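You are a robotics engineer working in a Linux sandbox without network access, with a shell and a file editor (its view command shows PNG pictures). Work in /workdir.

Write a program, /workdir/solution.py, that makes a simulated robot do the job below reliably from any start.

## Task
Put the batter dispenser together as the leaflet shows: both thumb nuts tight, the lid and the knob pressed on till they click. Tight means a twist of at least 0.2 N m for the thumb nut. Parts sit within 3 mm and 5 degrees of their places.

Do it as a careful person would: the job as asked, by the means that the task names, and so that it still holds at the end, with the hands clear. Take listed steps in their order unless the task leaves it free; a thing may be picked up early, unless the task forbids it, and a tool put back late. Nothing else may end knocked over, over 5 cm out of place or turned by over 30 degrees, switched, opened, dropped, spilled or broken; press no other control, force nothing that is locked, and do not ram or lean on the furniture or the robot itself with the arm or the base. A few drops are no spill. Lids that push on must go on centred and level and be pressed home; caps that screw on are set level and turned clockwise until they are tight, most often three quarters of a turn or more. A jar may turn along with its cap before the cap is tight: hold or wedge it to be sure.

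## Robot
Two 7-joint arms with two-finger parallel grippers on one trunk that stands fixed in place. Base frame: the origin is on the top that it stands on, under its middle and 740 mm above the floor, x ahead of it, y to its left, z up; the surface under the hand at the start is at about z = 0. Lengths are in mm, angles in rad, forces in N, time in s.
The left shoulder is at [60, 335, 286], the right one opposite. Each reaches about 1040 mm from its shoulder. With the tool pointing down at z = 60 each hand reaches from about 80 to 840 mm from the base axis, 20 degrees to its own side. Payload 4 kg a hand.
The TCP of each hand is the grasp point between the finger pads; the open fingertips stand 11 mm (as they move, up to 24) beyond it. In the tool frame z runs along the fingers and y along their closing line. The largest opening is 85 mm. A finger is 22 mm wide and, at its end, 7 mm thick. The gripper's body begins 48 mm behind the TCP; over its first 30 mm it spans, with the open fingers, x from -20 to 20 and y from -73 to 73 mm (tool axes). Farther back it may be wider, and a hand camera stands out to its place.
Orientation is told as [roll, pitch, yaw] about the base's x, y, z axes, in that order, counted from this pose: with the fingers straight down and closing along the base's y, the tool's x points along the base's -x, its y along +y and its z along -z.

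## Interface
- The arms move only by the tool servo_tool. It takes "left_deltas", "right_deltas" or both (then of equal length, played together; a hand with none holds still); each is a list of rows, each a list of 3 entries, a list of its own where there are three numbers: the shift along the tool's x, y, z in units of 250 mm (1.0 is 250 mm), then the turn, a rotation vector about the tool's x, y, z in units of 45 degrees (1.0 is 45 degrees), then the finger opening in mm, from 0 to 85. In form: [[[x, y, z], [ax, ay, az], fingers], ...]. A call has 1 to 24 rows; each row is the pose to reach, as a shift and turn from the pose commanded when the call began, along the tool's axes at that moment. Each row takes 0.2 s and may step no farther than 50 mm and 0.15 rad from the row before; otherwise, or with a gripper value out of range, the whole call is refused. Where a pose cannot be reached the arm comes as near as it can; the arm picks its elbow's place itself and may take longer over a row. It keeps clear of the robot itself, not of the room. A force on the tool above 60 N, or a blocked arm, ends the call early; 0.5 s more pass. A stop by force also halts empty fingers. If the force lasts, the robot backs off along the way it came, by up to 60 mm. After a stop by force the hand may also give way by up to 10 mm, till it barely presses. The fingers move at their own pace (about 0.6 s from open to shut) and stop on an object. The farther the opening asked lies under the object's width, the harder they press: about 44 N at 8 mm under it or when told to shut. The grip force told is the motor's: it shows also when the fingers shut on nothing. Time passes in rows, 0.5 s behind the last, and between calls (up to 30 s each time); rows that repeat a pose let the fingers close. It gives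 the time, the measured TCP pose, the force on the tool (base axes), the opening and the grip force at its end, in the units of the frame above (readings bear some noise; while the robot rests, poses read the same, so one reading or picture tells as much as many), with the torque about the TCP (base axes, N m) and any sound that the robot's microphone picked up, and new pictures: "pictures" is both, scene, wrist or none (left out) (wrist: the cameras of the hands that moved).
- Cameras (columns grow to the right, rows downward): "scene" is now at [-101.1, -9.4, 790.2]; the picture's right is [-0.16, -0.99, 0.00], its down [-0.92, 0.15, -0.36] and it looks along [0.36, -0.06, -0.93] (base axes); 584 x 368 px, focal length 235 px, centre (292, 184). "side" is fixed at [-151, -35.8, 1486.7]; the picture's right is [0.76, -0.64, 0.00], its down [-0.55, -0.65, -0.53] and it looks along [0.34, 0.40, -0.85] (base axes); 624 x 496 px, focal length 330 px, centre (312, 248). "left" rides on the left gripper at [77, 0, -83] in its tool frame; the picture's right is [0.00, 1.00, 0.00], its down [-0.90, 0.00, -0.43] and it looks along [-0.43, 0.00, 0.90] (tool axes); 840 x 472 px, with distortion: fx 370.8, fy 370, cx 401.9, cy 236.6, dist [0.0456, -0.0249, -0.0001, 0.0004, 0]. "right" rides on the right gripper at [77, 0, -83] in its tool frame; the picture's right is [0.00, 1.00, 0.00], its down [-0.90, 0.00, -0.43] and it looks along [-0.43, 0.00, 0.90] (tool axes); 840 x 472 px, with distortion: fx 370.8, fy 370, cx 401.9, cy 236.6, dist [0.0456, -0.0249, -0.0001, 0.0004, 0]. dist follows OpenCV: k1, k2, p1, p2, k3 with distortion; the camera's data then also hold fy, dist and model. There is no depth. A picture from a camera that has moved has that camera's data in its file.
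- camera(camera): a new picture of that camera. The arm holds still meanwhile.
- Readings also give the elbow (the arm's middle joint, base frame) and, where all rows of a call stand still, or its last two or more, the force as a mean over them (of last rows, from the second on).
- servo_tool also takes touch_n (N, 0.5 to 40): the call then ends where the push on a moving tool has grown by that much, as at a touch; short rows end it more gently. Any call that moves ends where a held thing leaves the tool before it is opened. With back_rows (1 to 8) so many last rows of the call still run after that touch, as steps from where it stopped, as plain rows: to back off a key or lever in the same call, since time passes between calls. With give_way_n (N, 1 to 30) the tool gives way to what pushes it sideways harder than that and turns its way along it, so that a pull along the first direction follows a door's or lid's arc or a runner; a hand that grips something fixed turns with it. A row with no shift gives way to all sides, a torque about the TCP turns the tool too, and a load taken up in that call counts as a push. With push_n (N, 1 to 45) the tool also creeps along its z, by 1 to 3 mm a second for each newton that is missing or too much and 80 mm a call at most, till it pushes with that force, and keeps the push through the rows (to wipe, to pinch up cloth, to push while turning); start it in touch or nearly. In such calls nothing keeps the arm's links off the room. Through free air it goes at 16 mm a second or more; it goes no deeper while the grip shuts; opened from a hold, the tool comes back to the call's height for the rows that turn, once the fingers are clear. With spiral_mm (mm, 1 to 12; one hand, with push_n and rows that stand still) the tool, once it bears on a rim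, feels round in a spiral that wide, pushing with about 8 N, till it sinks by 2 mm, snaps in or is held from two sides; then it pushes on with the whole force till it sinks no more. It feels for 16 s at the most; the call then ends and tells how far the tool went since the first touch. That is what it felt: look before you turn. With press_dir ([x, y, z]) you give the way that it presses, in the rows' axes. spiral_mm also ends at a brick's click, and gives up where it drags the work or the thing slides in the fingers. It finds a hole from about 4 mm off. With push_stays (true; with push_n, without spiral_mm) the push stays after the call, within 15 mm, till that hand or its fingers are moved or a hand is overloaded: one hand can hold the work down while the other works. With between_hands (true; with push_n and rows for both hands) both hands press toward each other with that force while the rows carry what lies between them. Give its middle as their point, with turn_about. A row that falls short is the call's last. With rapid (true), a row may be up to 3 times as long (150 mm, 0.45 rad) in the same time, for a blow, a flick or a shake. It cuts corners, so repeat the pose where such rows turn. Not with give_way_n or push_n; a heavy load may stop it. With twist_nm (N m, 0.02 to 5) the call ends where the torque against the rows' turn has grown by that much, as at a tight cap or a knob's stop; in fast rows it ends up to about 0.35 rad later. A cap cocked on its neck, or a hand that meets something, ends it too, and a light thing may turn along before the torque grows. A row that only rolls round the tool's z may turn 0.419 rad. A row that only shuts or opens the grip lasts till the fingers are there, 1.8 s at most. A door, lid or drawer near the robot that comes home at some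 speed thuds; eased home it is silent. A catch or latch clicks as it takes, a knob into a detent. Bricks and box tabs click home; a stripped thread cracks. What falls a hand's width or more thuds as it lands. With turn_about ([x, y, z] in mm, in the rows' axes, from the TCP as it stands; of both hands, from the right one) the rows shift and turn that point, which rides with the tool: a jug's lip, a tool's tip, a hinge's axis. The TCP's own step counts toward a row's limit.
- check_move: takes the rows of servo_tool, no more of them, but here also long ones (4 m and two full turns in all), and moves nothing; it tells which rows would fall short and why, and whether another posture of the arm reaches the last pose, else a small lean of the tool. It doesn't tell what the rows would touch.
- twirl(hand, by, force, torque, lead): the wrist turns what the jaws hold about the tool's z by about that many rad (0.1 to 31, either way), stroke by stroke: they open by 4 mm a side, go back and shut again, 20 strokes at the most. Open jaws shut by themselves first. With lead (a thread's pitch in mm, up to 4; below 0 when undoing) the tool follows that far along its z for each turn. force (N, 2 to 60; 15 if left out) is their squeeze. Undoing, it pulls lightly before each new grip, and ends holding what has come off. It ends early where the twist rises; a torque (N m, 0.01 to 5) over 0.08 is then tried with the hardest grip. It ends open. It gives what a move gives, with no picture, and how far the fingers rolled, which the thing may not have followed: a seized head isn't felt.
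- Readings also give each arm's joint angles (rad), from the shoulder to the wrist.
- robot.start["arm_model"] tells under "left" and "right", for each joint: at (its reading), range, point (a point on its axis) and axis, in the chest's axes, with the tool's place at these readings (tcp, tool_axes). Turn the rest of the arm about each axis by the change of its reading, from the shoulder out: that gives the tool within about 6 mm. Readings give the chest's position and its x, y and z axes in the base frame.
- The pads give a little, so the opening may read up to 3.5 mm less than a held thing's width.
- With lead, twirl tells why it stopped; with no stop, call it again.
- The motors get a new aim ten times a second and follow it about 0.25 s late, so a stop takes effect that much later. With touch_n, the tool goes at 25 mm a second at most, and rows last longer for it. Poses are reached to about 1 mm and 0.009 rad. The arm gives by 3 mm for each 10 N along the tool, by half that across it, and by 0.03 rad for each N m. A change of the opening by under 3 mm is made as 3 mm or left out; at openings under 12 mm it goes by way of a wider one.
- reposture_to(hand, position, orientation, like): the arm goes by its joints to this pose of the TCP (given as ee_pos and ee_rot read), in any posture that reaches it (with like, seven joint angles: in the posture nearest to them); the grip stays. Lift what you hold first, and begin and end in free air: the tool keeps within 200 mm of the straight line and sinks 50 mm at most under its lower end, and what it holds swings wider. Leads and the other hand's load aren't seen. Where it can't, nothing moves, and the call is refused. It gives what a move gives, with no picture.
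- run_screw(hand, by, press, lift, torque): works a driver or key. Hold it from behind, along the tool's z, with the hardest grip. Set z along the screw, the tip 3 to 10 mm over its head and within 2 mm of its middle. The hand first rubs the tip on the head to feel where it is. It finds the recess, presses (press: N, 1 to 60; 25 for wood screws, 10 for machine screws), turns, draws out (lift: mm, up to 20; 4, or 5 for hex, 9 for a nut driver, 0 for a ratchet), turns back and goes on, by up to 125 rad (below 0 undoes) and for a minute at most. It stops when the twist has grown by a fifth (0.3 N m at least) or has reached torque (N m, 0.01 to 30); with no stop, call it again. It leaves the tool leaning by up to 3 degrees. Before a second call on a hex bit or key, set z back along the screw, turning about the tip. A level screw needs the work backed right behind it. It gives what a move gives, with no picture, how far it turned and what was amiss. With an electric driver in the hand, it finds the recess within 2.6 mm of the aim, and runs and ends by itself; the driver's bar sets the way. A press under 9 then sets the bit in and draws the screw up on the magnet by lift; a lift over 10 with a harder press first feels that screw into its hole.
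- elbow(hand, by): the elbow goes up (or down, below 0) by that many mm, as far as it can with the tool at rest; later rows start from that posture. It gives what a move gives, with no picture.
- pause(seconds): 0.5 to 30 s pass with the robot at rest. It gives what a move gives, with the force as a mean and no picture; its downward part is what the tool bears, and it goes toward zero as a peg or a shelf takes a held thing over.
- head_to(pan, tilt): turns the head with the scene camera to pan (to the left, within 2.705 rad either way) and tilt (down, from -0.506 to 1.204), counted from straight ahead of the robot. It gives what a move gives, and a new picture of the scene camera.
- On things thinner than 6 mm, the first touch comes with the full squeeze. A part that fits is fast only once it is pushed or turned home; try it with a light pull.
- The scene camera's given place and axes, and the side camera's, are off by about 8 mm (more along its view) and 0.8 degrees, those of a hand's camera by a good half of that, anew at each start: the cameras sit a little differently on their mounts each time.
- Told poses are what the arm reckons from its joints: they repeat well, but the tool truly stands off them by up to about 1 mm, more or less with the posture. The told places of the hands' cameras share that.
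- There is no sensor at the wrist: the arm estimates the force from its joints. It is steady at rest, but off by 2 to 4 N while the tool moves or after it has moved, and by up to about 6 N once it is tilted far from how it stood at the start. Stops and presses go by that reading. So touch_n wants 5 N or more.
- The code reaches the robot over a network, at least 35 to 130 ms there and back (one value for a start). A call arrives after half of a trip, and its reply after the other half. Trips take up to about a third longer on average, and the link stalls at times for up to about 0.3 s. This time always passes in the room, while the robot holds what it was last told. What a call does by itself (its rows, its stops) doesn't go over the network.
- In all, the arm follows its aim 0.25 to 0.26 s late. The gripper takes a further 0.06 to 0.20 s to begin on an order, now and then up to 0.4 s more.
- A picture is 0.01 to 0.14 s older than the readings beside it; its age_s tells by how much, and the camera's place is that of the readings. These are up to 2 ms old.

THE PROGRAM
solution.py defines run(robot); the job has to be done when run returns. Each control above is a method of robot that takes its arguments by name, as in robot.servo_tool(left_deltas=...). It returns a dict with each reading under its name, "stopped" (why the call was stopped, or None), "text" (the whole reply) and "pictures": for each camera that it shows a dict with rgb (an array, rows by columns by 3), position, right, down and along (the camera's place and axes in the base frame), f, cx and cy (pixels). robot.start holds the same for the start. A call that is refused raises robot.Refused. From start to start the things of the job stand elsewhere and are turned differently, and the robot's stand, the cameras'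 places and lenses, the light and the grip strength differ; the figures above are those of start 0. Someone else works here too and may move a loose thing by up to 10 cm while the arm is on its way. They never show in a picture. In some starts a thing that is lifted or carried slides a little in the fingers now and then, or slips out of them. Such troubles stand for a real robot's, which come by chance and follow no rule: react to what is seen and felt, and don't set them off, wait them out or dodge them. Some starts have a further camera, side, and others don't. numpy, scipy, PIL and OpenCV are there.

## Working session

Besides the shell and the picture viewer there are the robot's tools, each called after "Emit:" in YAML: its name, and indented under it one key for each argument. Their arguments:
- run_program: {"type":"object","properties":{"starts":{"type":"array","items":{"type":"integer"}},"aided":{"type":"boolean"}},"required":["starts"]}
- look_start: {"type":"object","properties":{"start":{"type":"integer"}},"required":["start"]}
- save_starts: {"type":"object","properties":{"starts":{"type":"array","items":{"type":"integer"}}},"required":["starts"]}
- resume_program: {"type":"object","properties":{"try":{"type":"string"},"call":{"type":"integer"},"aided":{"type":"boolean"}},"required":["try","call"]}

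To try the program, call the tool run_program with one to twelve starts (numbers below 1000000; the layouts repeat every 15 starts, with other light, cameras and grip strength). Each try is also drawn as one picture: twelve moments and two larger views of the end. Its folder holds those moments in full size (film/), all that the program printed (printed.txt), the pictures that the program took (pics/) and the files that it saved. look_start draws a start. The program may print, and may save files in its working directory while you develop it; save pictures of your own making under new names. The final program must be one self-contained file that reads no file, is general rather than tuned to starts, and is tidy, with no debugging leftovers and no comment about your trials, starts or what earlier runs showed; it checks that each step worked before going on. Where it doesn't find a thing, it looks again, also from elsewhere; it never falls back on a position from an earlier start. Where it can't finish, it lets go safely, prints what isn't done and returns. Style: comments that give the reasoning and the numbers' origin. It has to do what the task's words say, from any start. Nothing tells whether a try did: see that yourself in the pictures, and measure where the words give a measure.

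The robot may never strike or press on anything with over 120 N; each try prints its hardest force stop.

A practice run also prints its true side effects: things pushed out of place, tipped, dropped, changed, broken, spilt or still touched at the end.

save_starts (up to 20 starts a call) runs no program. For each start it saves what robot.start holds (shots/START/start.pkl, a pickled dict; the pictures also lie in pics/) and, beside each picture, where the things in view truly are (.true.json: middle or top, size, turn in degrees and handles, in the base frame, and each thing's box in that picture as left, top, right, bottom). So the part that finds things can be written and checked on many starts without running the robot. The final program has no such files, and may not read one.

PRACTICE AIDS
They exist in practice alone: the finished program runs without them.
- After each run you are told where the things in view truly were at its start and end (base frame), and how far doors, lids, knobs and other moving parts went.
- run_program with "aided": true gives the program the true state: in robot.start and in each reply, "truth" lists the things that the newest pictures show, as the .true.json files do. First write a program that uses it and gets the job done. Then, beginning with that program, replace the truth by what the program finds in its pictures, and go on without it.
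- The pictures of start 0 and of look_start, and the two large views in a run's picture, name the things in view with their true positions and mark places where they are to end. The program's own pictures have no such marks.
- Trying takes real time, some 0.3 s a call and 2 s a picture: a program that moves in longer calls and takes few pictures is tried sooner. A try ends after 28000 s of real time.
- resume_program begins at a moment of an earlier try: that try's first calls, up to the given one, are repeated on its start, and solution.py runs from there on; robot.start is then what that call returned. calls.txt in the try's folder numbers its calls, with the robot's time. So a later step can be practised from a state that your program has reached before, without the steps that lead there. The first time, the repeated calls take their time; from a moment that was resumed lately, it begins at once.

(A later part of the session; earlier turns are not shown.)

```bash
cd /workdir; cat src/45_plan* src/50_bench*
```

```text
# ---------------------------------------------------------------- planning

LEANS = (0.0, 0.09, 0.2, 0.35, 0.55, 0.8, 1.03, 1.3, 1.57, 1.85, 2.1, 2.35, 2.6)
LYING = 0.5  # rad: a part that is tilted farther counts as fallen over


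class Grip(NamedTuple):
    """How a part is taken. The fingers close along the y axis of one of the places."""
    tips: float  # height of the fingertips over the part's bottom
    width: float  # between the pads
    opening: float  # on the way in
    ask: float = 0.0  # opening asked for to hold it; only soft parts get less than a full squeeze
    places: tuple = (Pose(),)
    leans: tuple = LEANS  # rad between the tool and the place's z axis


GRIPS = {
    "tray": Grip(6, 57, 72, places=(Pose(), at(-25), at(25))),
    "grid": Grip(15.5, 18.8, 33, places=(at(43), at(-43))),
    "bridge": Grip(-4, 54, 70, places=(Pose(), at(z=5))),
    "nut": Grip(5, 25.5, 40),
    "nozzle": Grip(41, 28, 44),
    # The ring is taken by its wall, so that it stays round, and with just a corner of the
    # finger, 4.5 mm deep: the rubber would cling to the finger's whole width.
    "ring": Grip(0, 6.6, 20, leans=(0.0,),
                 places=tuple(Pose((-7.9 * side, y, 9.3), about_y(0.55 * side))
                              for side in (1, -1) for y in (17.5, -17.5))),
    "hopper": Grip(80, 5.3, 24, places=(at(y=41.6), at(y=-41.6))),
    "strainer": Grip(13, 18.7, 34),
    "rod": Grip(112, 7.3, 28, places=(Pose(), at(z=-70), at(z=-100))),
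    "spring": Grip(14, 14.7, 30, ask=11),
    "lid": Grip(14, 29.7, 46),
    "knob": Grip(12, 27.3, 42),
}
RELEASE = 9.0  # mm by which the fingers open to let go
FAR = 40.0  # clearances beyond this are all alike
TABLE = Thing("table", Pose(), Shape(Box(3000, 3000, -50, 0)))


class Plan(NamedTuple):
    """Who takes a part and how: the tool's pose in the part's frame, once that frame is turned
    about its own axis by spin, and the opening on the way in."""
    arm: Arm
    hold: Pose
    spin: float
    opening: float
    sweep: float  # rad by which the joints turn in all between taking and putting


@lru_cache(maxsize=None)
def holds_on(name, lean, *tilts):
    """The tool's poses on a part at this lean to either side, each with what speaks against it.

    tilts are those of the part where it is taken and put. If it is upright in both places, the
    fingertips reach 8 mm past its axis and down to the grip's height.
    """
    grip, holds = GRIPS[name], []
    for rank, place in enumerate(grip.places):
        for sign in (1, -1) if lean else (1,):
            # With the hand leaning over its camera, that sees less of what lies below.
            axes, cost = tool_axes(0, sign * lean), 0.5 * rank + 4 * lean * (sign < 0)
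            if max(tilts) > LYING:
                holds += [(hold, cost + 8 * ramp(cover, 16, 5))
                          for cover, hold in wary_holds(name, place, axes, tilts)]
            elif lean < 1.1:
                contact = UP * (grip.tips + 11 * np.sin(lean) + 8 * np.cos(lean))
                back = finger_reach(grip.width) - 8
                holds.append((place * Pose(contact - back * axes[:, 2], axes), cost))
    return holds


def wary_holds(name, place, axes, tilts):
    """Holds for a fallen part, each with the length (mm) over which the pads bear on it.

    The fingers keep off its wider sections and, at each of the tilts, off the ground. One hold
    bears most, and a second one does so while it keeps over the grip's height.
    """
    grip, shape = GRIPS[name], SHAPES[name]
    reach, fingers = finger_reach(grip.width), finger_shape(round(grip.width + 3)).skin(4)
    line = place.outer(grid_of([0.0], [grip.width / 2 - 0.8], np.arange(150.0)))
    line = line[shape.distance(line) < 0.7]
    ups = [np.array([-np.sign(axes[0, 2]) * np.sin(tilt), 0, np.cos(tilt)]) for tilt in tilts]
    options, holds = [], []
    for tip in grid_of(np.arange(-14.0, 15, 1.5), [0], grip.tips + np.arange(-14, 30)):
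        hold = place * Pose(tip - reach * axes[:, 2], axes)
        corners = hold.outer([(-11, 0, reach), (11, 0, reach)])
        across, _, along = hold.inner(line).T
        # The outer 3 mm of a pad count only in part.
        cover = ramp(np.minimum(11 - np.abs(across), 15 - np.abs(along - reach + 15)), 0, 3).sum()
        if cover > 5 and all((corners @ up).min() > (shape.corners @ up).min() + 1.5 for up in ups):
            options.append((cover, hold, corners[:, 2].min() - grip.tips))
    options.sort(key=lambda option: 0.1 * abs(option[2]) - option[0])
    for cover, hold, over in options:
        if (over >= 0 or not holds) and shape.distance(hold.outer(fingers)).min() > -0.5:
            holds.append((cover, hold))
            if over >= 0:
                break
    return holds


def way_off(pose, tool):
    """How the hand gets off a part, per mm of height: straight up, or along the fingers if the
    part has fallen over."""
    return tool.R[:, 2] / tool.R[2, 2] if pose.tilt > LYING else UP


def limb(start, end, radius):
    return Round(radius, -radius, np.linalg.norm(end - start) + radius, place=toward(start, end))


def room(arm, joints, things, gap=None):
    """The clearance (mm) at these joint angles: as the hand is, or empty and open by gap."""
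    if joints is None:
        return -np.inf
    elbow, wrist, tool = arm.links(joints)
    # Points with the berth that each needs: the hand's body is known less well than the fingers,
    # and the arm's links are 50 mm thick.
    groups = [(tool.outer(finger_shape(round(gap or arm.gap)).skin(7)), 0),
              (tool.outer(HAND_BODY.skin(16)), 8),
              (np.linspace(elbow, wrist, 10), 60),
              (np.linspace(elbow, (elbow + arm.shoulder) / 2, 6), 60)]
    if arm.load and not gap:
        groups.append(((tool * arm.carry).outer(arm.load.shape.skin(8)), 0))
    points = np.vstack([group for group, _ in groups])
    berth = np.concatenate([np.full(len(group), extra) for group, extra in groups])
    if (points[:, 2] - berth).min() < -1:
        return -np.inf
    least = FAR
    for thing in things:
        near = np.linalg.norm(points - thing.middle, axis=1) < thing.shape.radius + berth + least
        if near.any():
            # The robot's own parts are only roughly measured, so room to them counts half.
            weight = 0.5 if thing.name == "robot" else 1.0
            least = min(least, weight * (thing.distance(points[near]) - berth[near]).min())
    return least


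def best_turn(arm, name, pose, hold, gap, things, lift, least=1.0):
    """The turn of the part's frame that leaves the hand most room to come down on it by lift.

    Returns a score, which is below zero if no turn leaves the least room (mm), and the turn.
    """
    best = (-1.0, 0.0)
    for spin in np.arange(0, 2 * np.pi, np.pi if name in OBLONG else np.pi / 12):
        tool = pose * at(yaw=spin) * hold
        joints = arm.posture(tool)
        if joints is None or tool.R[2, 2] > -0.2:
            continue
        # A wrist in mid range and a bent elbow leave freedom for looking and correcting, and
        # fingers that close along the ground don't press the part into it.
        ease = (3 - 0.5 * abs(joints[6]) - 3 * ramp(joints[3], 0.7, 0.3)
                - 20 * abs(tool.R[2, 1]) * (pose.tilt > LYING))
        clear = 20.0
        shifts = [np.linspace(0, lift * way, 5) for way in (UP, way_off(pose, tool))]
        for shift in np.unique(np.vstack(shifts), axis=0):
            clear = min(clear, room(arm, arm.posture(tool.shifted(shift)), things, gap))
            if clear < least or clear - least + ease < best[0]:
                break
        else:
            best = (clear - least + ease, spin)
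    return best


def way_is_clear(arm, start, end, things, margin):
    """Whether the arm keeps this margin while its joints go evenly from start to end."""
    steps = np.linspace(start, end, int(np.abs(end - start).max() / 0.07) + 3)[1:]
    # Every fourth step first, as that finds most obstacles sooner.
    steps = np.vstack([steps[first::4] for first in (2, 0, 1, 3)])
    return all(room(arm, joints, things) >= margin for joints in steps)


def lifted(arm, tool, height, draw):
    """The tool brought up to this height, and drawn toward a spot well ahead of the shoulder:
    by the share draw, or as far as it takes to be in reach."""
    tool = tool.raised(max(0, height - tool.p[2]))
    ahead = arm.station(-0.3, 420, tool.p[2])
    for share in np.linspace(draw, 1, 16):
        pose = tool.shifted(share * (ahead.p - tool.p))
        if arm.posture(pose) is not None:
            return pose
    return ahead


def route(arm, goal, things, lowest):
    """Joint angles that lead to the goal: up, across by the lowest clear way, and down."""
    ends = ((arm.tool, arm.joints), (goal, arm.posture(goal)))
    rooms = [room(arm, joints, things) for _, joints in ends]

    @lru_cache(maxsize=None)
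    def stop_over(end, draw, height, margin):
        """The joint angles of a stop over that end; None unless it is reached with room."""
        tool, joints = ends[end]
        top = arm.posture(lifted(arm, tool, height, draw))
        if (room(arm, top, things + [TABLE]) >= margin
                and way_is_clear(arm, joints, top, things, min(margin, rooms[end]) - 3)):
            return top

    def cost(way):
        # A load may slide down by 15 mm, so twice that margin is worth a higher way.
        margin, (draw_up, up), (draw_over, over) = way
        return {30: 0, 15: 200, 5: 900}[margin] + 1.1 * up + over + 250 * (draw_up + draw_over)

    stops = [list(product((0, 0.3, 1), np.arange(max(lowest, z), max(520, z + 1), 25)))
             for z in (arm.tool.p[2], goal.p[2])]
    ways = product((30, 15, 5), *stops) if ends[1][1] is not None else ()
    for margin, first, last in sorted(ways, key=cost):
        up = stop_over(0, *first, margin)
        over = None if up is None else stop_over(1, *last, margin)
        if over is not None and way_is_clear(arm, up, over, things + [TABLE], margin):
            return [up, over, ends[1][1]]
    raise Trouble(f"no clear way for the {arm.side} arm")


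# ---------------------------------------------------------------- the robot at its table

# Till the things on the table are known, all the room up to the leaflet's height is taken.
UNKNOWN = Thing("unknown", Pose(), Shape(Box(3000, 3000, 0, 290)))
BODY = Thing("robot", Pose(), TRUNK)
SURVEY_HEIGHT = 370.0
NEAR = 220.0  # moves shorter than this stay within what the hand camera has just shown
ROD_X = 45.0  # where the rod stands along its block
# Things whose edges are crisp and whose heights are sure, to measure the cameras by.
LANDMARKS = ("stand", "block", "hopper", "lid", "bridge", "strainer", "tray", "grid", "ring")


class Bench:
    """Both arms, what is known to stand on the table, and the ways of getting about and looking."""

    def __init__(self, robot):
        self.robot = robot
        self.arms = [Arm(robot, "left"), Arm(robot, "right")]
        self.things = [UNKNOWN]
        self.table = None
        self.busy = None  # the arm that is out of its parking place
        self.tuned = []  # the arms whose cameras have been measured closely

    def others(self, *skipped):
        """All things but these and what is being carried."""
        skipped += tuple(arm.load for arm in self.arms)
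        return [thing for thing in self.things if thing not in skipped]

    def own_parts(self, arm):
        """The robot's parts that the arm has to keep off, given that the other arm is parked."""
        other = self.arms[1 - self.arms.index(arm)]
        elbow, wrist, tool = other.links(other.posture(self.parking(other)))
        limbs = Shape(limb(other.shoulder, elbow, 55), limb(elbow, wrist, 55),
                      limb(wrist, tool.p, 80))
        return [BODY, Thing("robot", Pose(), limbs)]

    def obstacles(self, arm, *skipped):
        return self.others(*skipped) + self.own_parts(arm)

    @staticmethod
    def parking(arm):
        return arm.station(1.3, 390, 380)

    def use(self, arm):
        """Only one arm is over the table at a time."""
        if self.busy not in (None, arm):
            self.travel(self.busy, self.parking(self.busy))
        self.busy = arm

    def travel(self, arm, goal):
        """Cross the table. A load is carried low, so that it can't fall far; an empty hand keeps
        over all loose things, since someone may have moved them."""
        lowest = 0.0
        if not arm.load and apart(arm.tool, goal) > NEAR:
            lowest = max([0] + [thing.top for thing in self.others() if thing.loose]) + 50
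        arm.follow(route(arm, goal, self.obstacles(arm), lowest))

    def approach(self, arm, goal):
        """Get to where a short straight move to the goal is free."""
        start, end, things = arm.joints, arm.posture(goal), self.obstacles(arm)
        if end is None:
            raise Trouble(f"the {arm.side} arm can't reach")
        margin = min(22 if arm.load else 12, room(arm, start, things), room(arm, end, things)) - 2
        if not (apart(arm.tool, goal) < NEAR and np.abs(end - start).max() < 0.8
                and way_is_clear(arm, start, end, things, margin)):
            self.travel(arm, goal)

    def look(self, arm, tool):
        self.approach(arm, tool)
        return arm.view_from(tool)

    def outlook(self, arm, tool, thing):
        """The share of the thing's edges that the hand camera would have from this pose."""
        camera = tool * CAMERA
        points, _ = thing.shape.edges(thing.pose.inner(camera.p), thing.shape.radius / 3)
        points = thing.pose.outer(points)
        x, y, z = camera.inner(points).T
        shown = (np.abs(x) < z) & (np.abs(y) < 0.57 * z)
        blinds = self.others() + [Thing("fingers", tool, finger_shape(round(arm.gap)))]
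        blinds += [arm.load.placed(tool * arm.carry)] if arm.load else []
        return in_sight(camera.p, points[shown], blinds).sum() / len(points)

    def open_up(self):
        """Lift both hands over the leaflet's height and park them, which clears the head's view."""
        for arm in self.arms:
            arm.line_to(arm.tool.raised(max(0, SURVEY_HEIGHT - arm.tool.p[2])))
        for arm in sorted(self.arms, key=lambda arm: -arm.tool.p[1] * arm.mirror):
            self.travel(arm, self.parking(arm))
        self.table = table_outline(View(self.robot.head_to(pan=0.0, tilt=1.2)["pictures"]["scene"]))

    def survey(self, area, twist=0.0):
        """Hand-camera views from above that show each spot of the area at least twice.

        twist (rad) turns all the stations, so that a second survey looks from elsewhere.
        """
        cells = grid_of(*[np.arange(low, high, 30.0)
                          for low, high in zip(area.min(0), area.max(0))], [0.0])
        cells = cells[(inside(area, cells) > 0) & (inside(self.table, cells) > 0)]
        options = []
        for arm in self.arms:
            obstacles = self.obstacles(arm)
            for swing in np.arange(-1.9, 1.4, 0.3) + twist:
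                for radius, lean in ((300, 0.3), (450, 0), (540, 0.3), (700, 0.7)):
                    tool = arm.station(swing, radius, SURVEY_HEIGHT + 30 * lean, lean)
                    if room(arm, arm.posture(tool), obstacles) > 25:
                        options.append((arm, swing, tool, self.coverage(tool, cells)))
        wanted, chosen = np.full(len(cells), 2), []
        while options:
            gains = [wanted[covered].sum() for *_, covered in options]
            if max(gains) < min(20, len(cells) / 4):
                break
            chosen.append(options.pop(np.argmax(gains)))
            wanted = np.maximum(wanted - chosen[-1][3], 0)
        views = []
        for arm, _, tool, _ in sorted(chosen, key=lambda c: (c[0] is not self.busy, c[0].side, -c[1])):
            self.use(arm)
            views.append(self.look(arm, tool))
        return views

    def coverage(self, tool, cells):
        """Which cells the hand camera has from this pose: near, and above the fingers' image."""
        camera = tool * CAMERA
        x, y, z = camera.inner(cells).T
        covered = ((np.abs(x) < 0.9 * z) & (y > -0.52 * z) & (y < 0.15 * z)
                   & (np.linalg.norm(cells - camera.p, axis=1) < 620))
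        blinds = [thing for thing in self.things if thing.name == "leaflet"]
        covered[covered] = in_sight(camera.p, cells[covered], blinds + [BODY])
        return covered

    def named(self, name):
        return [thing for thing in self.things if thing.name == name]

    def discover(self, name, views, area):
        """Add the named thing, as the views show it in area, to the known ones."""
        others = self.others(UNKNOWN)
        if name == "rod":
            # It is too thin to show from above, but stands in the block, at one end or the other.
            rods = [Thing(name, block.pose * at(x)) for block in self.named("block")
                    for x in (ROD_X, -ROD_X)]
            thing = if_sure([(judge(rod, views, others, 8), rod) for rod in rods])
        else:
            rest = at(z=14 if name == "bridge" else 0)
            thing = if_sure(find(Thing(name), [rest], views, self.table, area, others))
        if not thing:
            return None
        self.things.append(thing)
        if name == "bridge":
            self.things.insert(0, Thing("rest", thing.pose.raised(-14)))
        for block in self.named("block") if name == "rod" else ():
            if block.pose.inner(thing.pose.p)[0] < 0:
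                block.pose = block.pose * at(yaw=np.pi)
        return thing

    def take_stock(self):
        """Find everything. Large things come first: what they cover is left out for the rest."""
        missing = ["stand", "leaflet", "block", "hopper", "lid", "bridge", "strainer", "tray",
                   "grid", "nozzle", "ring", "knob", "nut", "nut", "rod", "spring"]
        views = []
        for twist in (0.0, 0.15, 0.07):
            views += self.survey(self.table, twist)
            missing = [name for name in missing if not self.discover(name, views, self.table)]
            known = [thing for thing in self.things if thing is not UNKNOWN]
            calibrate(self.arms, [thing for thing in known if thing.name in LANDMARKS], views,
                      known, (8, 8, 6, 6, 4, 4, 3, 2, 2))
            for thing in known:
                if thing.name not in LANDMARKS + ("rest",):
                    judge(thing, views, self.others(thing, UNKNOWN), 6)
            if not missing:
                break
        if "leaflet" in missing or "stand" in missing:
            raise Trouble(f"not found: {', '.join(missing)}")
        self.things.remove(UNKNOWN)

    def tune_camera(self, arm):
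        """Find the camera's mount closely, from pictures of the stand with the hand rolled round.

        The arm's own errors hardly change over such small moves, so all disagreement is the mount's.
        """
        stand, views = self.named("stand")[0], []
        obstacles = self.obstacles(arm)
        way = heading(stand.pose.p - arm.shoulder) + np.pi
        top = max(thing.top for thing in self.things if apart(thing.pose, stand.pose) < 100)
        self.use(arm)
        for roll, across, rise in ((-2.3, 0, 0), (-0.8, 70, 0), (-0.8, -70, 100),
                                   (0.8, 70, 100), (0.8, -70, 0), (2.3, 0, 0)):
            middle = stand.pose.p + about_z(way + roll) @ (0, across, top + 70 + rise)
            tools = [Pose(middle + UP * extra, tool_axes(way + roll)) for extra in (0, 50, 100)]
            tools = [tool for tool in tools if room(arm, arm.posture(tool), obstacles) > 20]
            views += [self.look(arm, tool) for tool in tools[:1]]
        calibrate([arm], [thing for thing in self.things if thing.name in LANDMARKS], views,
                  self.things, (6, 6, 4, 4, 3, 3, 2, 2, 2))
        self.tuned.append(arm)
```

```bash
cd /workdir; cat src/55_hands*
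```

```text
# ---------------------------------------------------------------- handling loose parts

TOUCH = 7.0  # N: safely above the 4 N by which the force reading errs in motion
GUARD = 12.0  # N: ends a move on which nothing should be met
# Level tops on which a dropped part can come to lie: their length, width and height.
FLOORS = {"stand": (208, 128, 15.7), "grid": (100, 48, 14), "bridge": (200, 54, 8),
          "block": (140, 60, 30), "lid": (90, 90, 11), "leaflet": (420, 193, 3)}


class Handler(Bench):
    """Picks parts up, puts them down and finds them again."""

    def __init__(self, robot):
        super().__init__(robot)
        self.lost = {}  # where each part that went missing was last known
        self.load_view = None  # the last view of the part that is being carried

    @lru_cache(maxsize=1000)
    def turn_to_take(self, arm, part, pose, hold, opening):
        return best_turn(arm, part.name, pose, hold, opening, self.obstacles(arm, part), 70)

    def plan(self, part, goal, rise, most_lean=np.pi):
        """The best way to carry the part to goal, coming down on that by rise; None if none."""
        grip, best = GRIPS[part.name], (-np.inf, None)
        # What counts against a lean is how far it takes the tool from the vertical at both ends.
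        # Fingers that pass the part by only 4 mm a side are for tight spots.
        tilts = np.round([part.pose.tilt, goal.tilt], 2)
        ways = [(7 * np.abs(lean - tilts).sum() + 12 * (opening < grip.opening), lean, opening)
                for lean, opening in product(grip.leans, (grip.opening, grip.width + 8))
                if lean <= most_lean and np.abs(lean - tilts).max() < 1.35]
        for price, lean, opening in sorted(ways):
            if best[0] > 25 - price:
                break
            for (hold, cost), arm in product(holds_on(part.name, lean, *tilts), self.arms):
                take, spin = self.turn_to_take(arm, part, part.pose, hold, opening)
                if take < 0:
                    continue
                put, facing = best_turn(arm, part.name, goal, hold, grip.width + RELEASE,
                                        self.obstacles(arm, part), rise)
                # Room at the part counts most, as the neighbours' places are less sure.
                score = min(take, 12) + 0.3 * (take + put) - price - cost + 2 * (arm is self.busy)
                if put >= 0 and score > best[0]:
                    sweep = np.abs(arm.posture(part.pose * at(yaw=spin) * hold)
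                                   - arm.posture(goal * at(yaw=facing) * hold)).sum()
                    best = (score, Plan(arm, hold, spin, opening, sweep))
        return best[1]

    def facing(self, arm, goal, rise, least):
        """The turn about its own axis with which the load is best set down at goal; None if
        none leaves the hand the least room."""
        gap = GRIPS[arm.load.name].width + RELEASE
        score, spin = best_turn(arm, arm.load.name, goal, arm.carry.inverse(), gap,
                                self.obstacles(arm), rise, least)
        return at(yaw=spin) if score >= 0 else None

    def free_spots(self, part, rest=Pose()):
        """Bare spots on the table where the part might rest, the nearest and roomiest first."""
        cells = grid_of(*[np.arange(low, high, 25.0)
                          for low, high in zip(self.table.min(0), self.table.max(0))], [0.0])
        # The golden angle spreads the headings.
        spots = [at(*cell, 2.4 * index) * rest for index, cell in enumerate(cells)]
        corners = part.shape.corners
        axis = np.linspace(0, UP * corners[:, 2].max(), 4)
        points = np.vstack([spot.outer(axis) for spot in spots]) * (1, 1, 0) + 5 * UP
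        berth = np.hypot(*corners[:, :2].T).max() + 30
        free = inside(self.table, points) > berth + 20
        cramp = np.zeros(len(points))
        for thing in self.others(part) + [BODY]:
            distance = thing.distance(points[free])
            if thing.top > 70:  # the whole hand has to get by these
                cramp[free] = np.maximum(cramp[free], berth + 90 - distance)
            free[free] = distance > berth
        costs = [apart(spot, part.pose) for spot in spots] + 3 * cramp.reshape(-1, 4).max(1)
        return [spots[k] for k in np.argsort(costs) if free.reshape(-1, 4)[k].all()]

    def forget(self, thing):
        self.lost[thing.name] = thing.middle
        self.things.remove(thing)

    def confirm(self, part, views, reach):
        """Fit a part that is taken to lie within reach (mm) of its known pose."""
        twin, others, far = copy(part), self.others(part), max(reach, 6)
        alone = is_alone(part, others)
        spin, tilt = 0 if is_round(part.name, part.pose) else 0.01, 0.04 if alone else 0.2
        if fit_either(twin, views, others, (reach, reach, 0.7, 0, 0, spin * reach),
                      (far, far, far, tilt, tilt, 2 * spin * far)) < SURE:
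            self.forget(part)
            raise Trouble(f"the {part.name} isn't where it was")
        # The arm knows the table's height to a millimetre, which is better than the views do.
        part.pose = twin.pose.raised(np.clip(twin.bottom, 0, 1 if alone else None) - twin.bottom)

    def check_load(self, arm, view):
        """Measure how the part sits in the fingers. One that slides sinks and swivels on the pads."""
        pads = Pose(arm.tool.outer((0, 0, finger_reach(arm.gap) - 8)), about_z(arm.tool.yaw))
        twin, earlier, self.load_view = copy(arm.load), self.load_view, view
        likely, possible = (0.3, 0.2, 1, 0.003, 0.005, 0.004), (1.5, 0.6, 22, 0.015, 0.22, 0.01)
        if twin.name == "spring":
            # Its outline is too vague to tell a swivel, but that changes its coils' pattern.
            likely, possible = (0, 0, 1, 0, 0, 0), (0, 0, 22, 0, 0, 0)
            if earlier and likeness(twin, view, earlier) < 0.4:
                raise Trouble("the spring has moved in the fingers")
        if fit_either(twin, [view], [], likely, possible, pads) < 0.3:
            raise Trouble(f"the {twin.name} doesn't sit in the fingers as it should")
        arm.load.pose = twin.pose
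        arm.hold(arm.load)

    def look_round(self, arm, tool, thing):
        """Views of the thing from either side of the pose, past the fingers and their load.
        Two sides also tell the height of what they show."""
        obstacles, views = self.obstacles(arm), []
        nearer = 1 if tool.inner(arm.tool.p)[1] > 0 else -1
        for side in (nearer, -nearer):
            best = (0.0, tool)
            for back, across, rise in grid_of((-20, 15, 50), (45, 75, 105), (0, 35, 70)):
                pose = tool.shifted(about_z(tool.yaw) @ (back, side * across, rise))
                # Near views measure best.
                worth = self.outlook(arm, pose, thing) * (1 - (rise + across) / 350)
                if worth > best[0] and room(arm, arm.posture(pose), obstacles) > (22 if arm.load else 10):
                    best = (worth, pose)
            views.append(self.look(arm, best[1]))
            if arm.load:
                self.check_load(arm, views[-1])
        return views

    def take(self, part, plan):
        """Close the fingers on the part, after a last look that it is still there."""
        arm, grip = plan.arm, GRIPS[part.name]
        part.pose = part.pose * at(yaw=plan.spin)

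        def tool_at(height):
            tool = part.pose * plan.hold
            return tool.shifted(height * way_off(part.pose, tool))

        # From this height over its grip the fingers pass over the part.
        hover = max(part.top + 15 - tool_at(0).outer((0, 0, 24))[2], 35)
        self.use(arm)
        arm.jaws(round(plan.opening))
        before, views = part.pose, self.look_round(arm, tool_at(hover + 30), part)
        self.confirm(part, views, 8)
        if np.linalg.norm(part.pose.p - before.p) > 10 or abs(part.pose.tilt - before.tilt) > 0.1:
            raise Trouble(f"the {part.name} lies otherwise than planned for")
        views.append(self.look(arm, tool_at(hover)))
        if fit(copy(part), views[-1:], self.others(part), (1, 1, 1, 0, 0, 0)) < 0.3:
            raise Trouble(f"the {part.name} has just been moved")
        self.confirm(part, views, 1.5)
        arm.settle_at(tool_at(hover), within=1.0)
        arm.settle_at(tool_at(0), step=5, touch_n=GUARD)
        arm.jaws(grip.ask)
        if abs(arm.gap - grip.width) > 3 or arm.squeeze < 1:
            self.forget(part)
            raise Trouble(f"the fingers missed the {part.name}")
        # The fingers have drawn the part into their middle and squared it up.
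        part.pose, self.load_view = arm.tool * plan.hold.inverse(), None
        arm.hold(part)

    def rise_clear(self, arm):
        """Go straight up till the fingers and their load are over whatever stands round them."""
        low = min([arm.tool.outer((0, 0, 24))[2] - 8] + ([arm.load.bottom] if arm.load else []))
        column = np.linspace(arm.tool.p * (1, 1, 0), arm.tool.p, 30)
        top = max([0] + [thing.top for thing in self.others()
                         if thing.name != "leaflet" and thing.distance(column).min() < 45])
        arm.line_to(arm.tool.raised(max(top + 15 - low, 32 - low, 10)), step=8)

    def low_way(self, arm):
        """Stops that take the load close over the table to a spot nearer the stand; None if none."""
        part, stand = arm.load, self.named("stand")[0].pose
        things, own = self.others() + [TABLE], self.own_parts(arm)
        # Parts may lie so near the robot's own columns that the hand starts with little room.
        tight = min(15, room(arm, arm.joints, own) - 2)
        spots = sorted(self.free_spots(part),
                       key=lambda spot: 2 * apart(spot, stand) + apart(spot, part.pose))
        spots = [spot.p for spot in spots[::3] if apart(spot, stand) < apart(part.pose, stand) - 50]
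        for rise, spot in product((0, 30, 60), spots):
            start = arm.tool.raised(rise)
            swing = heading(spot - arm.shoulder) - heading(part.pose.p - arm.shoulder)
            end = start.turned(UP * swing, part.pose.p).shifted((spot - part.pose.p) * (1, 1, 0))
            stops = [arm.posture(start), arm.posture(end)]
            if (min(room(arm, joints, things) for joints in stops) > 18
                    and way_is_clear(arm, *stops, things, 18) and way_is_clear(arm, *stops, own, tight)):
                return stops

    def carry_over(self, arm):
        """Bring the load beside the stand while it is still low, so that it can't fall far."""
        while stops := self.low_way(arm):
            arm.follow(stops)

    def let_go(self, arm):
        part, arm.load = arm.load, None
        arm.jaws(round(GRIPS[part.name].width + RELEASE))
        self.rise_clear(arm)

    def put_down(self, arm, spot=None):
        """Set the load down on the spot, or on any free one that leaves the hand room."""
        part = arm.load
        rests = rests_of(part.name)[::-1 if part.name == "rod" else 1]  # it would topple
        anywhere = (spot for rest in rests for spot in self.free_spots(part, rest))
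        for place in [spot] if spot else anywhere:
            facing = self.facing(arm, place, 60, 0 if spot else 8)
            if facing:
                place = place * facing
                self.travel(arm, arm.tool_for(place.raised(60)))
                with suppress(Trouble):  # it has to go down even if it can't be measured
                    self.check_load(arm, arm.view_from(arm.tool))
                arm.settle_at(arm.tool_for(place.raised(30)), within=1.0)
                arm.line_to(arm.tool_for(place.raised(-1)), step=3, touch_n=TOUCH)
                self.let_go(arm)
                part.pose = place
                return
        raise Trouble(f"no room to put the {part.name} down")

    def guesses(self, name, views, area, search=find):
        """Where in area the part may lie, any way up, on the table or on something flat."""
        others, rests = self.others(), rests_of(name)
        # The rod is long enough to lie across other things.
        propped = [rests[1].raised(height) for height in (10, 20, 30)] if name == "rod" else []
        found = search(Thing(name), rests + propped, views, self.table, area, others)
        for floor in others:
            if floor.name in FLOORS:
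                length, width, height = FLOORS[floor.name]
                top = floor.pose.outer(Box(length, width, 0, height).corners()[:4])
                size, common = cv2.intersectConvexConvex(np.float32(top[:, :2]), np.float32(area))
                if size > 100:
                    found += search(Thing(name), [rest.raised(top[0, 2]) for rest in rests], views,
                                    self.table, common[:, 0], others, floor)
        return surest_first(found)

    def close_views(self, thing):
        """Views of the thing from close by, by the arm and from the side that can best get there."""
        options = []
        for arm in self.arms:
            obstacles, way = self.obstacles(arm), heading(thing.middle - arm.shoulder) + np.pi
            for roll, rise, lean in grid_of((0, -1.5, 1.5), (70, 140, 210, 280), (0, 0.5)):
                tool = Pose((*thing.middle[:2], thing.top), tool_axes(way + roll, lean))
                tool = Pose(tool.outer((0, 0, -rise)), tool.R)
                if room(arm, arm.posture(tool), obstacles) > 15:
                    worth = self.outlook(arm, tool, thing) * (1 - rise / 400 - lean / 4)
                    options.append((worth + 0.1 * (arm is self.busy), arm, tool))
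        if not options:
            return []
        _, arm, tool = max(options, key=lambda option: option[0])
        self.use(arm)
        return self.look_round(arm, tool, thing)

    def hunt(self, name):
        """Find a part that has been dropped or moved: near its last place, then anywhere.

        What the views from above suggest is believed only after a close look.
        """
        near, views, tried, found = self.lost.get(name, self.named("stand")[0].middle), [], [], []
        for twist, area, least in ((0.0, disc(near, 180), CERTAIN), (0.15, disc(near, 320), CERTAIN),
                                   (0.07, self.table, CERTAIN), (0.22, disc(near, 200), SURE)):
            views += self.survey(area, twist)
            if name in ("rod", "bridge") and self.find_with_holder(name, views, area):
                return
            looks = 3
            for sure, guess in self.guesses(name, views, area):
                if if_sure(found, least) or not looks or sure < 0.12:
                    break
                if all(np.linalg.norm(guess.middle - spot) > 20 for spot in tried):
                    looks -= 1
                    tried.append(guess.middle)
                    close = self.close_views(guess)
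                    found += self.guesses(name, close, disc(guess.middle, 25), identify)
            if part := if_sure(found, least):
                return self.things.append(part)
        raise Stuck(f"the {name} isn't to be found")

    def find_with_holder(self, name, views, area):
        """Look for the rod in its block or the bridge on its rest, which may have been moved too."""
        holders = self.named("block" if name == "rod" else "rest")
        self.things = [thing for thing in self.things if thing not in holders]
        if name == "rod" and not self.discover("block", views, area):
            self.things += holders
        found = self.discover(name, views, area)
        if name == "bridge" and not found:
            self.things += holders
        return found
```

```bash
cd /workdir; cat src/60_job* src/70_run*; ls runs/048_start111 runs/048_start111/pics | head -150 | tr '\n' ' '
```

```text
# ---------------------------------------------------------------- the job

class Step(NamedTuple):
    """One picture of the leaflet. Heights are of the part's bottom over the base's bottom."""
    part: str
    base: str  # the thing by which the part is lined up
    seat: float  # where it comes to rest
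    entry: float  # where it can first touch what is built
    slack: float = 2.0  # how far over its seat it may stand when merely set in
    x: float = 0.0
    drop: float = 0.0  # how far over its seat it is let go
    lean: float = 0.6  # the most that the tool may lean (rad)


STEPS = (
    Step("tray", "stand", 15.7, 18.5),
    Step("grid", "tray", 4, 18),
    Step("bridge", "stand", 78, 94.6),
    # A nut stands on the first turn of its thread, 7.5 mm over the bridge.
    *[Step("nut", "bridge", 8, 16.6, slack=9, x=x, lean=0.0) for x in (-STUD_X, STUD_X)],
    Step("nozzle", "bridge", -18, 8, lean=1.3),
    # The finger inside the ring has to stop short of the spigot's tip.
    Step("ring", "nozzle", 36, 60, drop=21.5),
    Step("hopper", "nozzle", 44, 60),
    Step("strainer", "hopper", 50, 100),
    Step("rod", "hopper", 2, 78, lean=1.3),
    # Once it is well down the rod, the spring slides home by itself.
    Step("spring", "rod", 81.3, 144, slack=20, lean=1.3),
    # The lid and the knob stand on their catches. The lid meets the rod before the hopper.
    Step("lid", "hopper", 93, 146, slack=5),
    Step("knob", "lid", 41, 53, slack=5),
)
NUT_TWIST = 0.3  # N m: half as much again as the 0.2 that counts as tight
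THREAD_PITCH = 1.25  # mm: a nut sinks 7.5 mm in six turns
# Where else to try when a part stands on the rim of its seat, in mm along the hand's x and y.
# The closest fits leave 0.5 mm of play, and the pictures tell x less well than y.
FEELERS = ((0, 0), (0.7, 0), (-0.7, 0), (0.35, 0.6), (-0.35, -0.6), (-0.35, 0.6), (0.35, -0.6),
           (1.4, 0), (-1.4, 0), (0, 1.3), (0, -1.3), (2.2, 0), (-2.2, 0))


class Shifted(Trouble):
    """What is built doesn't stand where it did."""


class Job(Handler):
    """Builds the dispenser, one step of the leaflet after the other."""

    def __init__(self, robot):
        super().__init__(robot)
        self.built = []

    def seat_of(self, step, height=None):
        base = self.named(step.base)[0]
        return base.pose * at(step.x, 0, step.seat if height is None else height)

    def goal_of(self, step):
        """Where the hand has to bring the part."""
        return self.seat_of(step).raised(step.drop)

    def clear_height(self, step):
        """The height, counted as in the step, at which a part passes over all that is built."""
        top = max(thing.top for thing in self.built + self.named("stand"))
        return top + 25 - self.named(step.base)[0].pose.p[2]

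    def in_seat(self, step, part, slack):
        """Whether the part is within the job's 3 mm and 5 degrees of its seat, or slack over it."""
        off = self.seat_of(step).inverse() * part.pose
        askew = max(off.tilt, abs(wrap(off.yaw, np.pi)) if part.name in OBLONG else 0)
        return np.hypot(*off.p[:2]) < 3 and -3 < off.p[2] < slack and askew < np.radians(5)

    # -------- fetching

    def plan_to_seat(self, part, step):
        return self.plan(part, self.goal_of(step), self.clear_height(step) - step.seat, step.lean)

    def plan_halfway(self, part, step, rests, count):
        """A plan and a spot, out of so many, to set the part down so that the next grip takes it
        to its seat, or, if it is laid on its side, at least stands it up. None if there is none."""
        start = part.pose
        # Near the table the hand can swing through no more than a right angle. Squat parts may
        # be let go 0.25 rad short of their rest, which is well inside their tipping angle.
        for rest, cant in product(rests, (0, 0.25) if part.name in ("nut", "knob") else (0,)):
            ways = []
            for spot in self.free_spots(part, rest)[:3 * count:3]:
                release = spot.turned(-cant * spot.R[:, 0])
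                release = release.raised(-part.placed(release).bottom)
                if plan := self.plan(part, release, 60):
                    ways.append((plan, release, spot))
            for plan, release, spot in sorted(ways, key=lambda way: way[0].sweep):
                part.pose = spot
                onward = (self.plan_to_seat(part, step) or rest.tilt > LYING > rests[0].tilt
                          and self.plan_halfway(part, step, rests[:1], 3))
                part.pose = start
                if onward:
                    return plan, release

    def bring_nearer(self, part, step):
        """Move a part that no grip takes straight to its seat."""
        rests = [rest for rest in rests_of(part.name) if rest.tilt < min(part.pose.tilt + 0.1, 2.2)]
        if part.name == "rod" or part.name == "nozzle" and part.pose.tilt > LYING:
            rests = rests[1:]  # their feet are too narrow to stand them up
        way = self.plan_halfway(part, step, rests, 12)
        if not way:
            self.forget(part)
            raise Trouble(f"no grip reaches the {part.name}")
        plan, spot = way
        self.take(part, plan)
        self.rise_clear(plan.arm)
        self.put_down(plan.arm, spot)
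        if spot.tilt > 0.1:
            self.forget(part)  # it may settle or roll

    def locate(self, step):
        """The loose part for the step. One that was lost over its seat is first looked for there."""
        seated = Thing(step.part, self.seat_of(step))

        def loose():
            return [thing for thing in self.named(step.part) if thing.loose]

        lost = self.lost.get(step.part)
        if not loose() and lost is not None and np.hypot(*(lost - seated.middle)[:2]) < 30:
            support = fit_either(seated, self.close_views(seated), self.others(),
                                 (2, 2, 4, 0, 0, 0), (5, 5, 20, 0.25, 0.25, 0.05))
            if if_sure([(support, seated)]):
                self.things.append(seated)
        if not loose():
            self.hunt(step.part)
        return min(loose(), key=lambda thing: np.linalg.norm(thing.pose.p - self.seat_of(step).p))

    def fetch(self, step):
        """Get the step's part into a hand that can set it in."""
        for _ in range(6):
            part = self.locate(step)
            plan = self.plan_to_seat(part, step)
            if plan:
                if plan.arm not in self.tuned:
                    self.tune_camera(plan.arm)
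                return self.take(part, plan)
            self.bring_nearer(part, step)
        raise Trouble(f"no grip takes the {step.part} to its seat")

    # -------- setting in

    def sight_base(self, step, views):
        """The base's pose as these views show it. Its level place is kept for later steps."""
        base = self.named(step.base)[0]
        twin = copy(base)
        spin, tilt = 0.03 * (base.name in OBLONG), 0.02 * (base.name == "rod")
        if fit(twin, views, self.others(base), (4, 4, 0.5, tilt, tilt, spin)) < SURE:
            raise Shifted(f"the {base.name} isn't where it was")
        base.pose = Pose((*twin.pose.p[:2], base.pose.p[2]), twin.pose.R)
        return twin.pose

    def set_in(self, step, arm):
        """Lower the held part into its seat, lined up by the pictures and checked by the depth."""
        part, clear = arm.load, self.clear_height(step)
        base = self.named(step.base)[0].pose
        # The grip was planned with room to spare, and the fingers are drawn on the thick side.
        facing = self.facing(arm, self.goal_of(step), clear - step.seat, -2)
        if not facing:
            raise Trouble(f"the hand has no room to set the {part.name} in")

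        def tool_at(height, feeler=(0, 0)):
            pose = base * at(step.x, 0, height) * facing
            return arm.tool_for(pose.shifted(about_z(arm.tool.yaw) @ (*feeler, 0)))

        def has_room():
            joints = arm.posture(tool_at(step.seat + step.drop))
            return room(arm, joints, self.obstacles(arm), GRIPS[part.name].width + RELEASE) > -3

        def height():
            return base.inner(part.pose.p)[2]

        views = self.look_round(arm, tool_at(clear), self.named(step.base)[0])
        base = self.sight_base(step, views)
        if np.pi - tool_at(clear).tilt > step.lean + 0.05 or not has_room():
            raise Trouble(f"the {part.name} has swivelled in the fingers")
        self.approach(arm, tool_at(clear))
        arm.settle_at(tool_at(clear), within=1.5)
        arm.settle_at(tool_at(step.entry + 5), within=1.5, step=5, touch_n=GUARD)
        view = arm.view_from(arm.tool)
        self.check_load(arm, view)
        base = self.sight_base(step, views + [view])
        rim, feeler, untried = step.entry, FEELERS[0], list(FEELERS[1:])
        if step.drop:
            arm.settle_at(tool_at(rim + 3))
            return arm.settle_at(tool_at(step.seat + step.drop), within=0.4)
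        while True:
            arm.settle_at(tool_at(rim + 3, feeler))
            if not arm.line_to(tool_at(rim - 4, feeler), step=1.5, touch_n=TOUCH)["stopped"]:
                if part.name == "spring":  # it may have given way on the rod's tip unfelt
                    self.check_load(arm, arm.view_from(arm.tool))
                arm.line_to(tool_at(step.seat - 3, feeler), step=3, touch_n=TOUCH)
            if height() < step.seat + step.slack:
                return
            if height() < rim - 5:  # past one rim and on the next
                untried = [offset for offset in FEELERS if offset != feeler]
            if not untried:
                raise Trouble(f"the {part.name} doesn't go in")
            rim = height()
            arm.line_to(arm.tool.raised(3))
            self.check_load(arm, arm.view_from(arm.tool))
            feeler = untried.pop(0)

    def tighten(self, step, arm):
        """Run the nut down its stud till the twist tells that it is tight."""
        nut, start, arm.load = arm.load, arm.tool, None
        # A call makes 2.6 turns, and six bring the nut home.
        for _ in range(4):
            arm.read(self.robot.twirl(hand=arm.side, by=31.0, force=15, torque=NUT_TWIST,
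                                      lead=THREAD_PITCH))
            if arm.stopped:
                break
        tight, arm.asked = "torque asked" in (arm.stopped or ""), arm.gap
        nut.pose = self.seat_of(step, step.seat if tight else step.seat + 4)
        self.rise_clear(arm)
        arm.line_to(Pose(arm.tool.p, start.R))
        if not tight:
            raise Trouble("the nut didn't come tight")

    def press(self, arm):
        """Push the held part down, harder each time, till it clicks; catches take at 13 to 18 N."""
        for force in (20, 28, 36):
            arm.line_to(arm.tool.raised(-14), step=1.5, touch_n=force)
            if arm.clicked:
                return
        raise Trouble(f"the {arm.load.name} didn't click")

    def push_ring_home(self, step, arm):
        """Push down the ring, which tends to wedge askew, with fingers that just pass the spigot."""
        gap = 30
        arm.jaws(gap)

        def tool_at(height, yaw):
            return Pose(self.seat_of(step, height + 8 + finger_reach(gap)).p, tool_axes(yaw))

        yaw = arm.tool.yaw
        self.approach(arm, tool_at(step.entry + 20, yaw))
        arm.line_to(tool_at(step.entry + 20, yaw))
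        for _ in range(3):
            arm.settle_at(tool_at(step.entry + 4, yaw), within=0.5)
            arm.line_to(tool_at(step.seat - 2, yaw), step=2, touch_n=GUARD)
            if arm.tool.p[2] < tool_at(step.seat + 2, yaw).p[2]:
                break
            # Push on its other two sides, turning the wrist toward its mid range.
            arm.line_to(tool_at(step.entry + 4, yaw), step=8)
            yaw += np.pi / 2 * np.sign(arm.joints[6] * arm.mirror)
        arm.jaws(48)
        self.rise_clear(arm)

    def check_seated(self, step, part, arm):
        """See that the part stands in its seat, and count it as built if so."""
        seat = self.seat_of(step)
        part.pose = at(*seat.p, part.pose.yaw)
        views = self.look_round(arm, Pose(arm.tool.p + UP * 10, tool_axes(arm.tool.yaw)), part)
        self.confirm(part, views, 3)
        if not self.in_seat(step, part, 3):
            raise Trouble(f"the {part.name} isn't seated")
        part.pose = at(*part.pose.p[:2], seat.p[2], part.pose.yaw)
        part.loose = False
        self.built.append(part)

    def put_in(self, step):
        """Fetch the part, bring it to its seat, fasten it if it needs that, and let go."""
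        self.fetch(step)
        arm, part = self.busy, self.busy.load
        arm.clicked = False
        if not self.in_seat(step, part, step.slack):
            self.rise_clear(arm)
            self.carry_over(arm)
            self.set_in(step, arm)
        if part.name == "nut":
            self.tighten(step, arm)
        else:
            if part.name in ("lid", "knob"):
                self.press(arm)
            self.let_go(arm)
        return part

    def do(self, step):
        part = self.locate(step)
        # A ring that is already round the spigot only needs pushing.
        if part.name != "ring" or apart(part.pose, self.seat_of(step)) > 8:
            part = self.put_in(step)
        if part.name == "ring":
            self.push_ring_home(step, self.busy)
        self.check_seated(step, part, self.busy)

    # -------- trouble

    def find_stand_again(self):
        """Look for the stand with all that is built on it, and see that the last part still sits."""
        members = self.named("stand") + self.built
        old, area = members[0].pose, disc(members[0].pose.p, 130)
        whole = if_sure(find(Thing("stand", shape=joined(members)), [Pose()], self.survey(area),
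                             self.table, area, self.others(*members)))
        if not whole:
            raise Trouble("the stand isn't to be found")
        # Its two ends are alike, so it is taken to have turned the least.
        motion = at(*whole.pose.p, old.yaw + wrap(whole.pose.yaw - old.yaw, np.pi)) * old.inverse()
        for thing in members:
            thing.pose = motion * thing.pose

    def recover(self, step, trouble):
        """After trouble, get the hand empty and clear, so that the step can begin anew."""
        arm, part = self.busy, self.busy.load
        if isinstance(trouble, Slipped):
            arm.load = None
            if apart(part.pose, self.seat_of(step)) < 4:
                part.pose = at(*self.seat_of(step).p, part.pose.yaw)
            else:
                self.forget(part)
        if not arm.load:
            arm.jaws(min(max(round(arm.gap + RELEASE), 30), 85))
        self.rise_clear(arm)
        if arm.load:
            self.put_down(arm)
            if len(rests_of(part.name)) > 1:
                self.forget(part)  # it may have toppled
        if isinstance(trouble, Shifted):
            self.find_stand_again()

    def persevere(self, step):
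        """Do the step, beginning anew after each trouble."""
        trouble = None
        for _ in range(8):
            try:
                if trouble:
                    print(f"{step.part}: {trouble}; trying again")
                    self.recover(step, trouble)
                return self.do(step)
            except Trouble as error:
                trouble = error
        raise trouble

    def withdraw(self):
        """Leave the work with empty hands. Where no way is found, the hand stays where it is."""
        with suppress(Trouble, self.robot.Refused):
            if self.busy and self.busy.load:
                self.recover(None, None)
        with suppress(Trouble, self.robot.Refused):
            if self.busy:
                self.travel(self.busy, self.parking(self.busy))


def run(robot):
    job = Job(robot)
    try:
        job.open_up()
        job.take_stock()
        for step in STEPS:
            job.persevere(step)
        print("The dispenser is put together.")
    except (Trouble, Stuck, robot.Refused) as reason:
        left = ", ".join(step.part for step in STEPS[len(job.built):])
        print(f"Stopped, because {reason}. Not built in: {left}.")
    job.withdraw()
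runs/048_start111: calls.txt ck_119.pkl ck_150.pkl ck_184.pkl ck_217.pkl ck_249.pkl ck_290.pkl ck_337.pkl ck_36.pkl ck_375.pkl ck_404.pkl ck_410.pkl ck_415.pkl ck_518.pkl ck_532.pkl ck_543.pkl ck_558.pkl ck_571.pkl ck_87.pkl diag.txt film film.png log.pkl pics printed.txt solution.py trace.txt  runs/048_start111/pics: 000_left.json 000_left.png 000_right.json 000_right.png 000_scene.json 000_scene.png 000_side.json 000_side.png 010_scene.json 010_scene.png 011_left.json 011_left.png 012_left.json 012_left.png 016_left.json 016_left.png 017_left.json 017_left.png 018_left.json 018_left.png 019_left.json 019_left.png 023_left.json 023_left.png 027_left.json 027_left.png 028_left.json 028_left.png 030_left.json 030_left.png 042_right.json 042_right.png 043_right.json 043_right.png 045_right.json 045_right.png 046_right.json 046_right.png 059_left.json 059_left.png 064_left.json 064_left.png 065_left.json 065_left.png 070_left.json 070_left.png 071_left.json 071_left.png 075_left.json 075_left.png 080_left.json 080_left.png 081_left.json 081_left.png 082_left.json 082_left.png 094_left.json 094_left.png 095_left.json 095_left.png 098_left.json 098_left.png 107_left.json 107_left.png 109_left.json 109_left.png 114_left.json 114_left.png 115_left.json 115_left.png 117_left.json 117_left.png 129_left.json 129_left.png 130_left.json 130_left.png 134_left.json 134_left.png 143_left.json 143_left.png 145_left.json 145_left.png 150_left.json 150_left.png 151_left.json 151_left.png 152_left.json 152_left.png 163_left.json 163_left.png 165_left.json 165_left.png 168_left.json 168_left.png 178_left.json 178_left.png 179_left.json 179_left.png 183_left.json 183_left.png 184_left.json 184_left.png 185_left.json 185_left.png 198_left.json 198_left.png 199_left.json 199_left.png 203_left.json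 203_left.png 217_left.json 217_left.png 218_left.json 218_left.png 223_left.json 223_left.png 224_left.json 224_left.png 225_left.json 225_left.png 
```

```bash
cd /workdir; sed -n '403,410p' runs/048_start111/calls.txt | cut -c1-260; cat dev/replan.py | head -60; cat dev/lib.py | head -80; ls runs/048_start111/pics | grep -E '^40[3-9].*png'
```

```text
403 1087.8 s servo_tool
404 1089.5 s servo_tool
405 1091.1 s servo_tool
406 1094.1 s servo_tool
407 1095.9 s servo_tool
408 1097.3 s servo_tool
409 1099.0 s servo_tool
410 1100.0 s servo_tool
exec(open('/workdir/dev/dry.py').read().split("for n in map")[0])
def job_at(run,n):
    L=[e for e in log(run) if e['n']<=n]; e=L[-1]; st=e['state']
    r=K2(0); r.start=dict(r.start); b=Dry(r); b.note=[]; b.things=[]
    for nm,p,R,l in st['things']: b.things.append(Thing(nm,Pose(p,R))); b.things[-1].loose=l
    b.built=[b.things[i] for i in st['built']]; b.table=np.array(st['table']); b.busy=b.arms[0]; b.tuned=b.arms
    return b,e
def top_view(things,c,half=260,tools=()):
    im=np.full((800,800,3),255,np.uint8); k=400/half
    f=lambda P:np.int32(np.c_[400-(P[:,1]-c[1])*k,400-(P[:,0]-c[0])*k])
    for t in sorted(things,key=lambda t:t.top):
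        for s in t.shape.solids: cv2.polylines(im,[cv2.convexHull(f((t.pose*s.place).outer(s.corners())))],True,(0,0,0) if not t.loose else (200,0,0))
        cv2.putText(im,'%s %d'%(t.name,t.top),tuple(f(t.middle[None])[0].tolist()),0,.5,(0,0,255))
    for tool,gap in tools:
        for s in finger_shape(gap).solids+HAND_BODY.solids: cv2.polylines(im,[cv2.convexHull(f((tool*s.place).outer(s.corners())))],True,(0,160,0))
    return im
import pickle,glob,sys,time,types
def load(*names):
    return ''.join(open(f).read() for f in sorted(glob.glob('/workdir/src/*.py')) if not names or f.split('/')[-1][:2] in names)
exec(load())
np.set_printoptions(suppress=True,precision=2,linewidth=200)
NAMES={'dispenser stand':'stand','drip tray':'tray','drip grid':'grid','bridge plate':'bridge','nozzle':'nozzle','seal ring':'ring','hopper':'hopper','strainer':'strainer','valve rod':'rod','spring':'spring','thumb nut':'nut','hopper lid':'lid','lift knob':'knob','leaflet':'leaflet','drying block':'block','wooden rest':'rest'}
class FakeRobot:
    Refused=Exception
    def __init__(s,start): s.start=start
def fake_arm(read,side,mount):
    read=dict(read); read.setdefault('text',''); read.setdefault('stopped',None)
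    a=Arm(FakeRobot(read),side); a.mount=mount; return a
def entry_view(e,mounts):
    p=dict(e['pic'])
    if 'png' in p: p['rgb']=cv2.imdecode(p['png'],1)
    v=View(p,fake_arm(e['read'],e['cam'],mounts[e['cam']]) if e['cam'] in('left','right') else None); v.entry=e; v.rgb=p['rgb']; return v
def newmounts(): return {'left':np.zeros(6),'right':np.zeros(6)}
def log(run): return pickle.load(open(glob.glob(f'/workdir/runs/{run}*/log.pkl')[0],'rb'))
def true_things(truth):
    out=[]
    for t in truth or []:
        if t['name'] in NAMES and t['tilt']<3:
            out.append(Thing(NAMES[t['name']],at(t['centre'][0],t['centre'][1],t['foot_top_z'][0],np.radians(t['yaw']))))
    return out
def shot_views(n):
    import json
    s=pickle.load(open(f'/workdir/shots/{n}/start.pkl','rb')); out=[]
    for cam in('left','right','scene'):
        d=json.load(open(f'/workdir/shots/{n}/pics/000_{cam}.true.json')); d=d if isinstance(d,list) else d['things']
        out.append(entry_view(dict(pic=s['pictures'][cam],cam=cam,read=s,truth=d),newmounts()))
    return out
def draw(v,things,sc=2,c=None,half=None,mask=True,hidden=()):
    im=np.clip((v.tone**2-8)[...,::-1]*1.25,0,255).astype(np.uint8)
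    if mask:
        cs,_=cv2.findContours((v.free>0.5).astype(np.uint8),cv2.RETR_LIST,cv2.CHAIN_APPROX_NONE); cv2.drawContours(im,cs,-1,(255,0,255),1)
    im=cv2.resize(im,None,fx=sc,fy=sc,interpolation=cv2.INTER_CUBIC)
    for t in things:
        P,T=t.shape.edges(t.pose.inner(v.camera.p),max(1.5,np.linalg.norm(t.middle-v.camera.p)/80)); P=t.pose.outer(P); P=P[v.shows(P,list(things)+list(hidden))]
        for u in v.project(P): cv2.circle(im,tuple(np.round((u+.5)*sc-.5).astype(int)),1,(0,255,255),-1)
    if c is not None:
        u=v.project(np.array(c,float))*sc; im=cv2.getRectSubPix(im,(2*half,2*half),(float(u[0]),float(u[1])))
    return im
def sheet(ims,cols,f='/workdir/pics/m.png'):
    h=max(i.shape[0] for i in ims); w=max(i.shape[1] for i in ims)
    ims=[cv2.copyMakeBorder(i,0,h-i.shape[0],0,w-i.shape[1],0) for i in ims]
    while len(ims)%cols: ims.append(ims[0]*0)
    cv2.imwrite(f,np.vstack([np.hstack(ims[r:r+cols]) for r in range(0,len(ims),cols)]))
def refine(views,poses,make,x0,others=lambda v:[],reaches=(3,3,2,2,2,2),prior=0.3):
    x=np.array(x0,float)
    for w in reaches:
        A=np.eye(len(x))*prior; b=prior*(np.array(x0)-x)
        for v,po in zip(views,poses):
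            t=Thing('x',po,make(x)); e=Edges(v,t,others(v))
            if e.share<0.2: continue
            eye=po.inner(v.camera.p); sp=max(4*e.pixel,t.shape.radius/40); P=t.shape.edges(eye,sp)[0]
            idx=np.array([np.abs(P-q).sum(1).argmin() for q in e.points]); miss,wt=e.peaks(w); J=[]
            for k in range(len(x)):
                for eps in(1e-4,-1e-4):
                    y=x.copy(); y[k]+=eps; Q=make(y).edges(eye,sp)[0]
                    if len(Q)==len(P): break
                J.append((((Q-P)[idx]@po.R.T)*e.by_thing[:,:3]).sum(1)/eps if len(Q)==len(P) else 0*miss)
            J=np.array(J).T; A+=J.T*wt@J; b+=J.T@(wt*miss)
        x+=np.linalg.solve(A,b)
    return x
405_left.png
406_left.png
```

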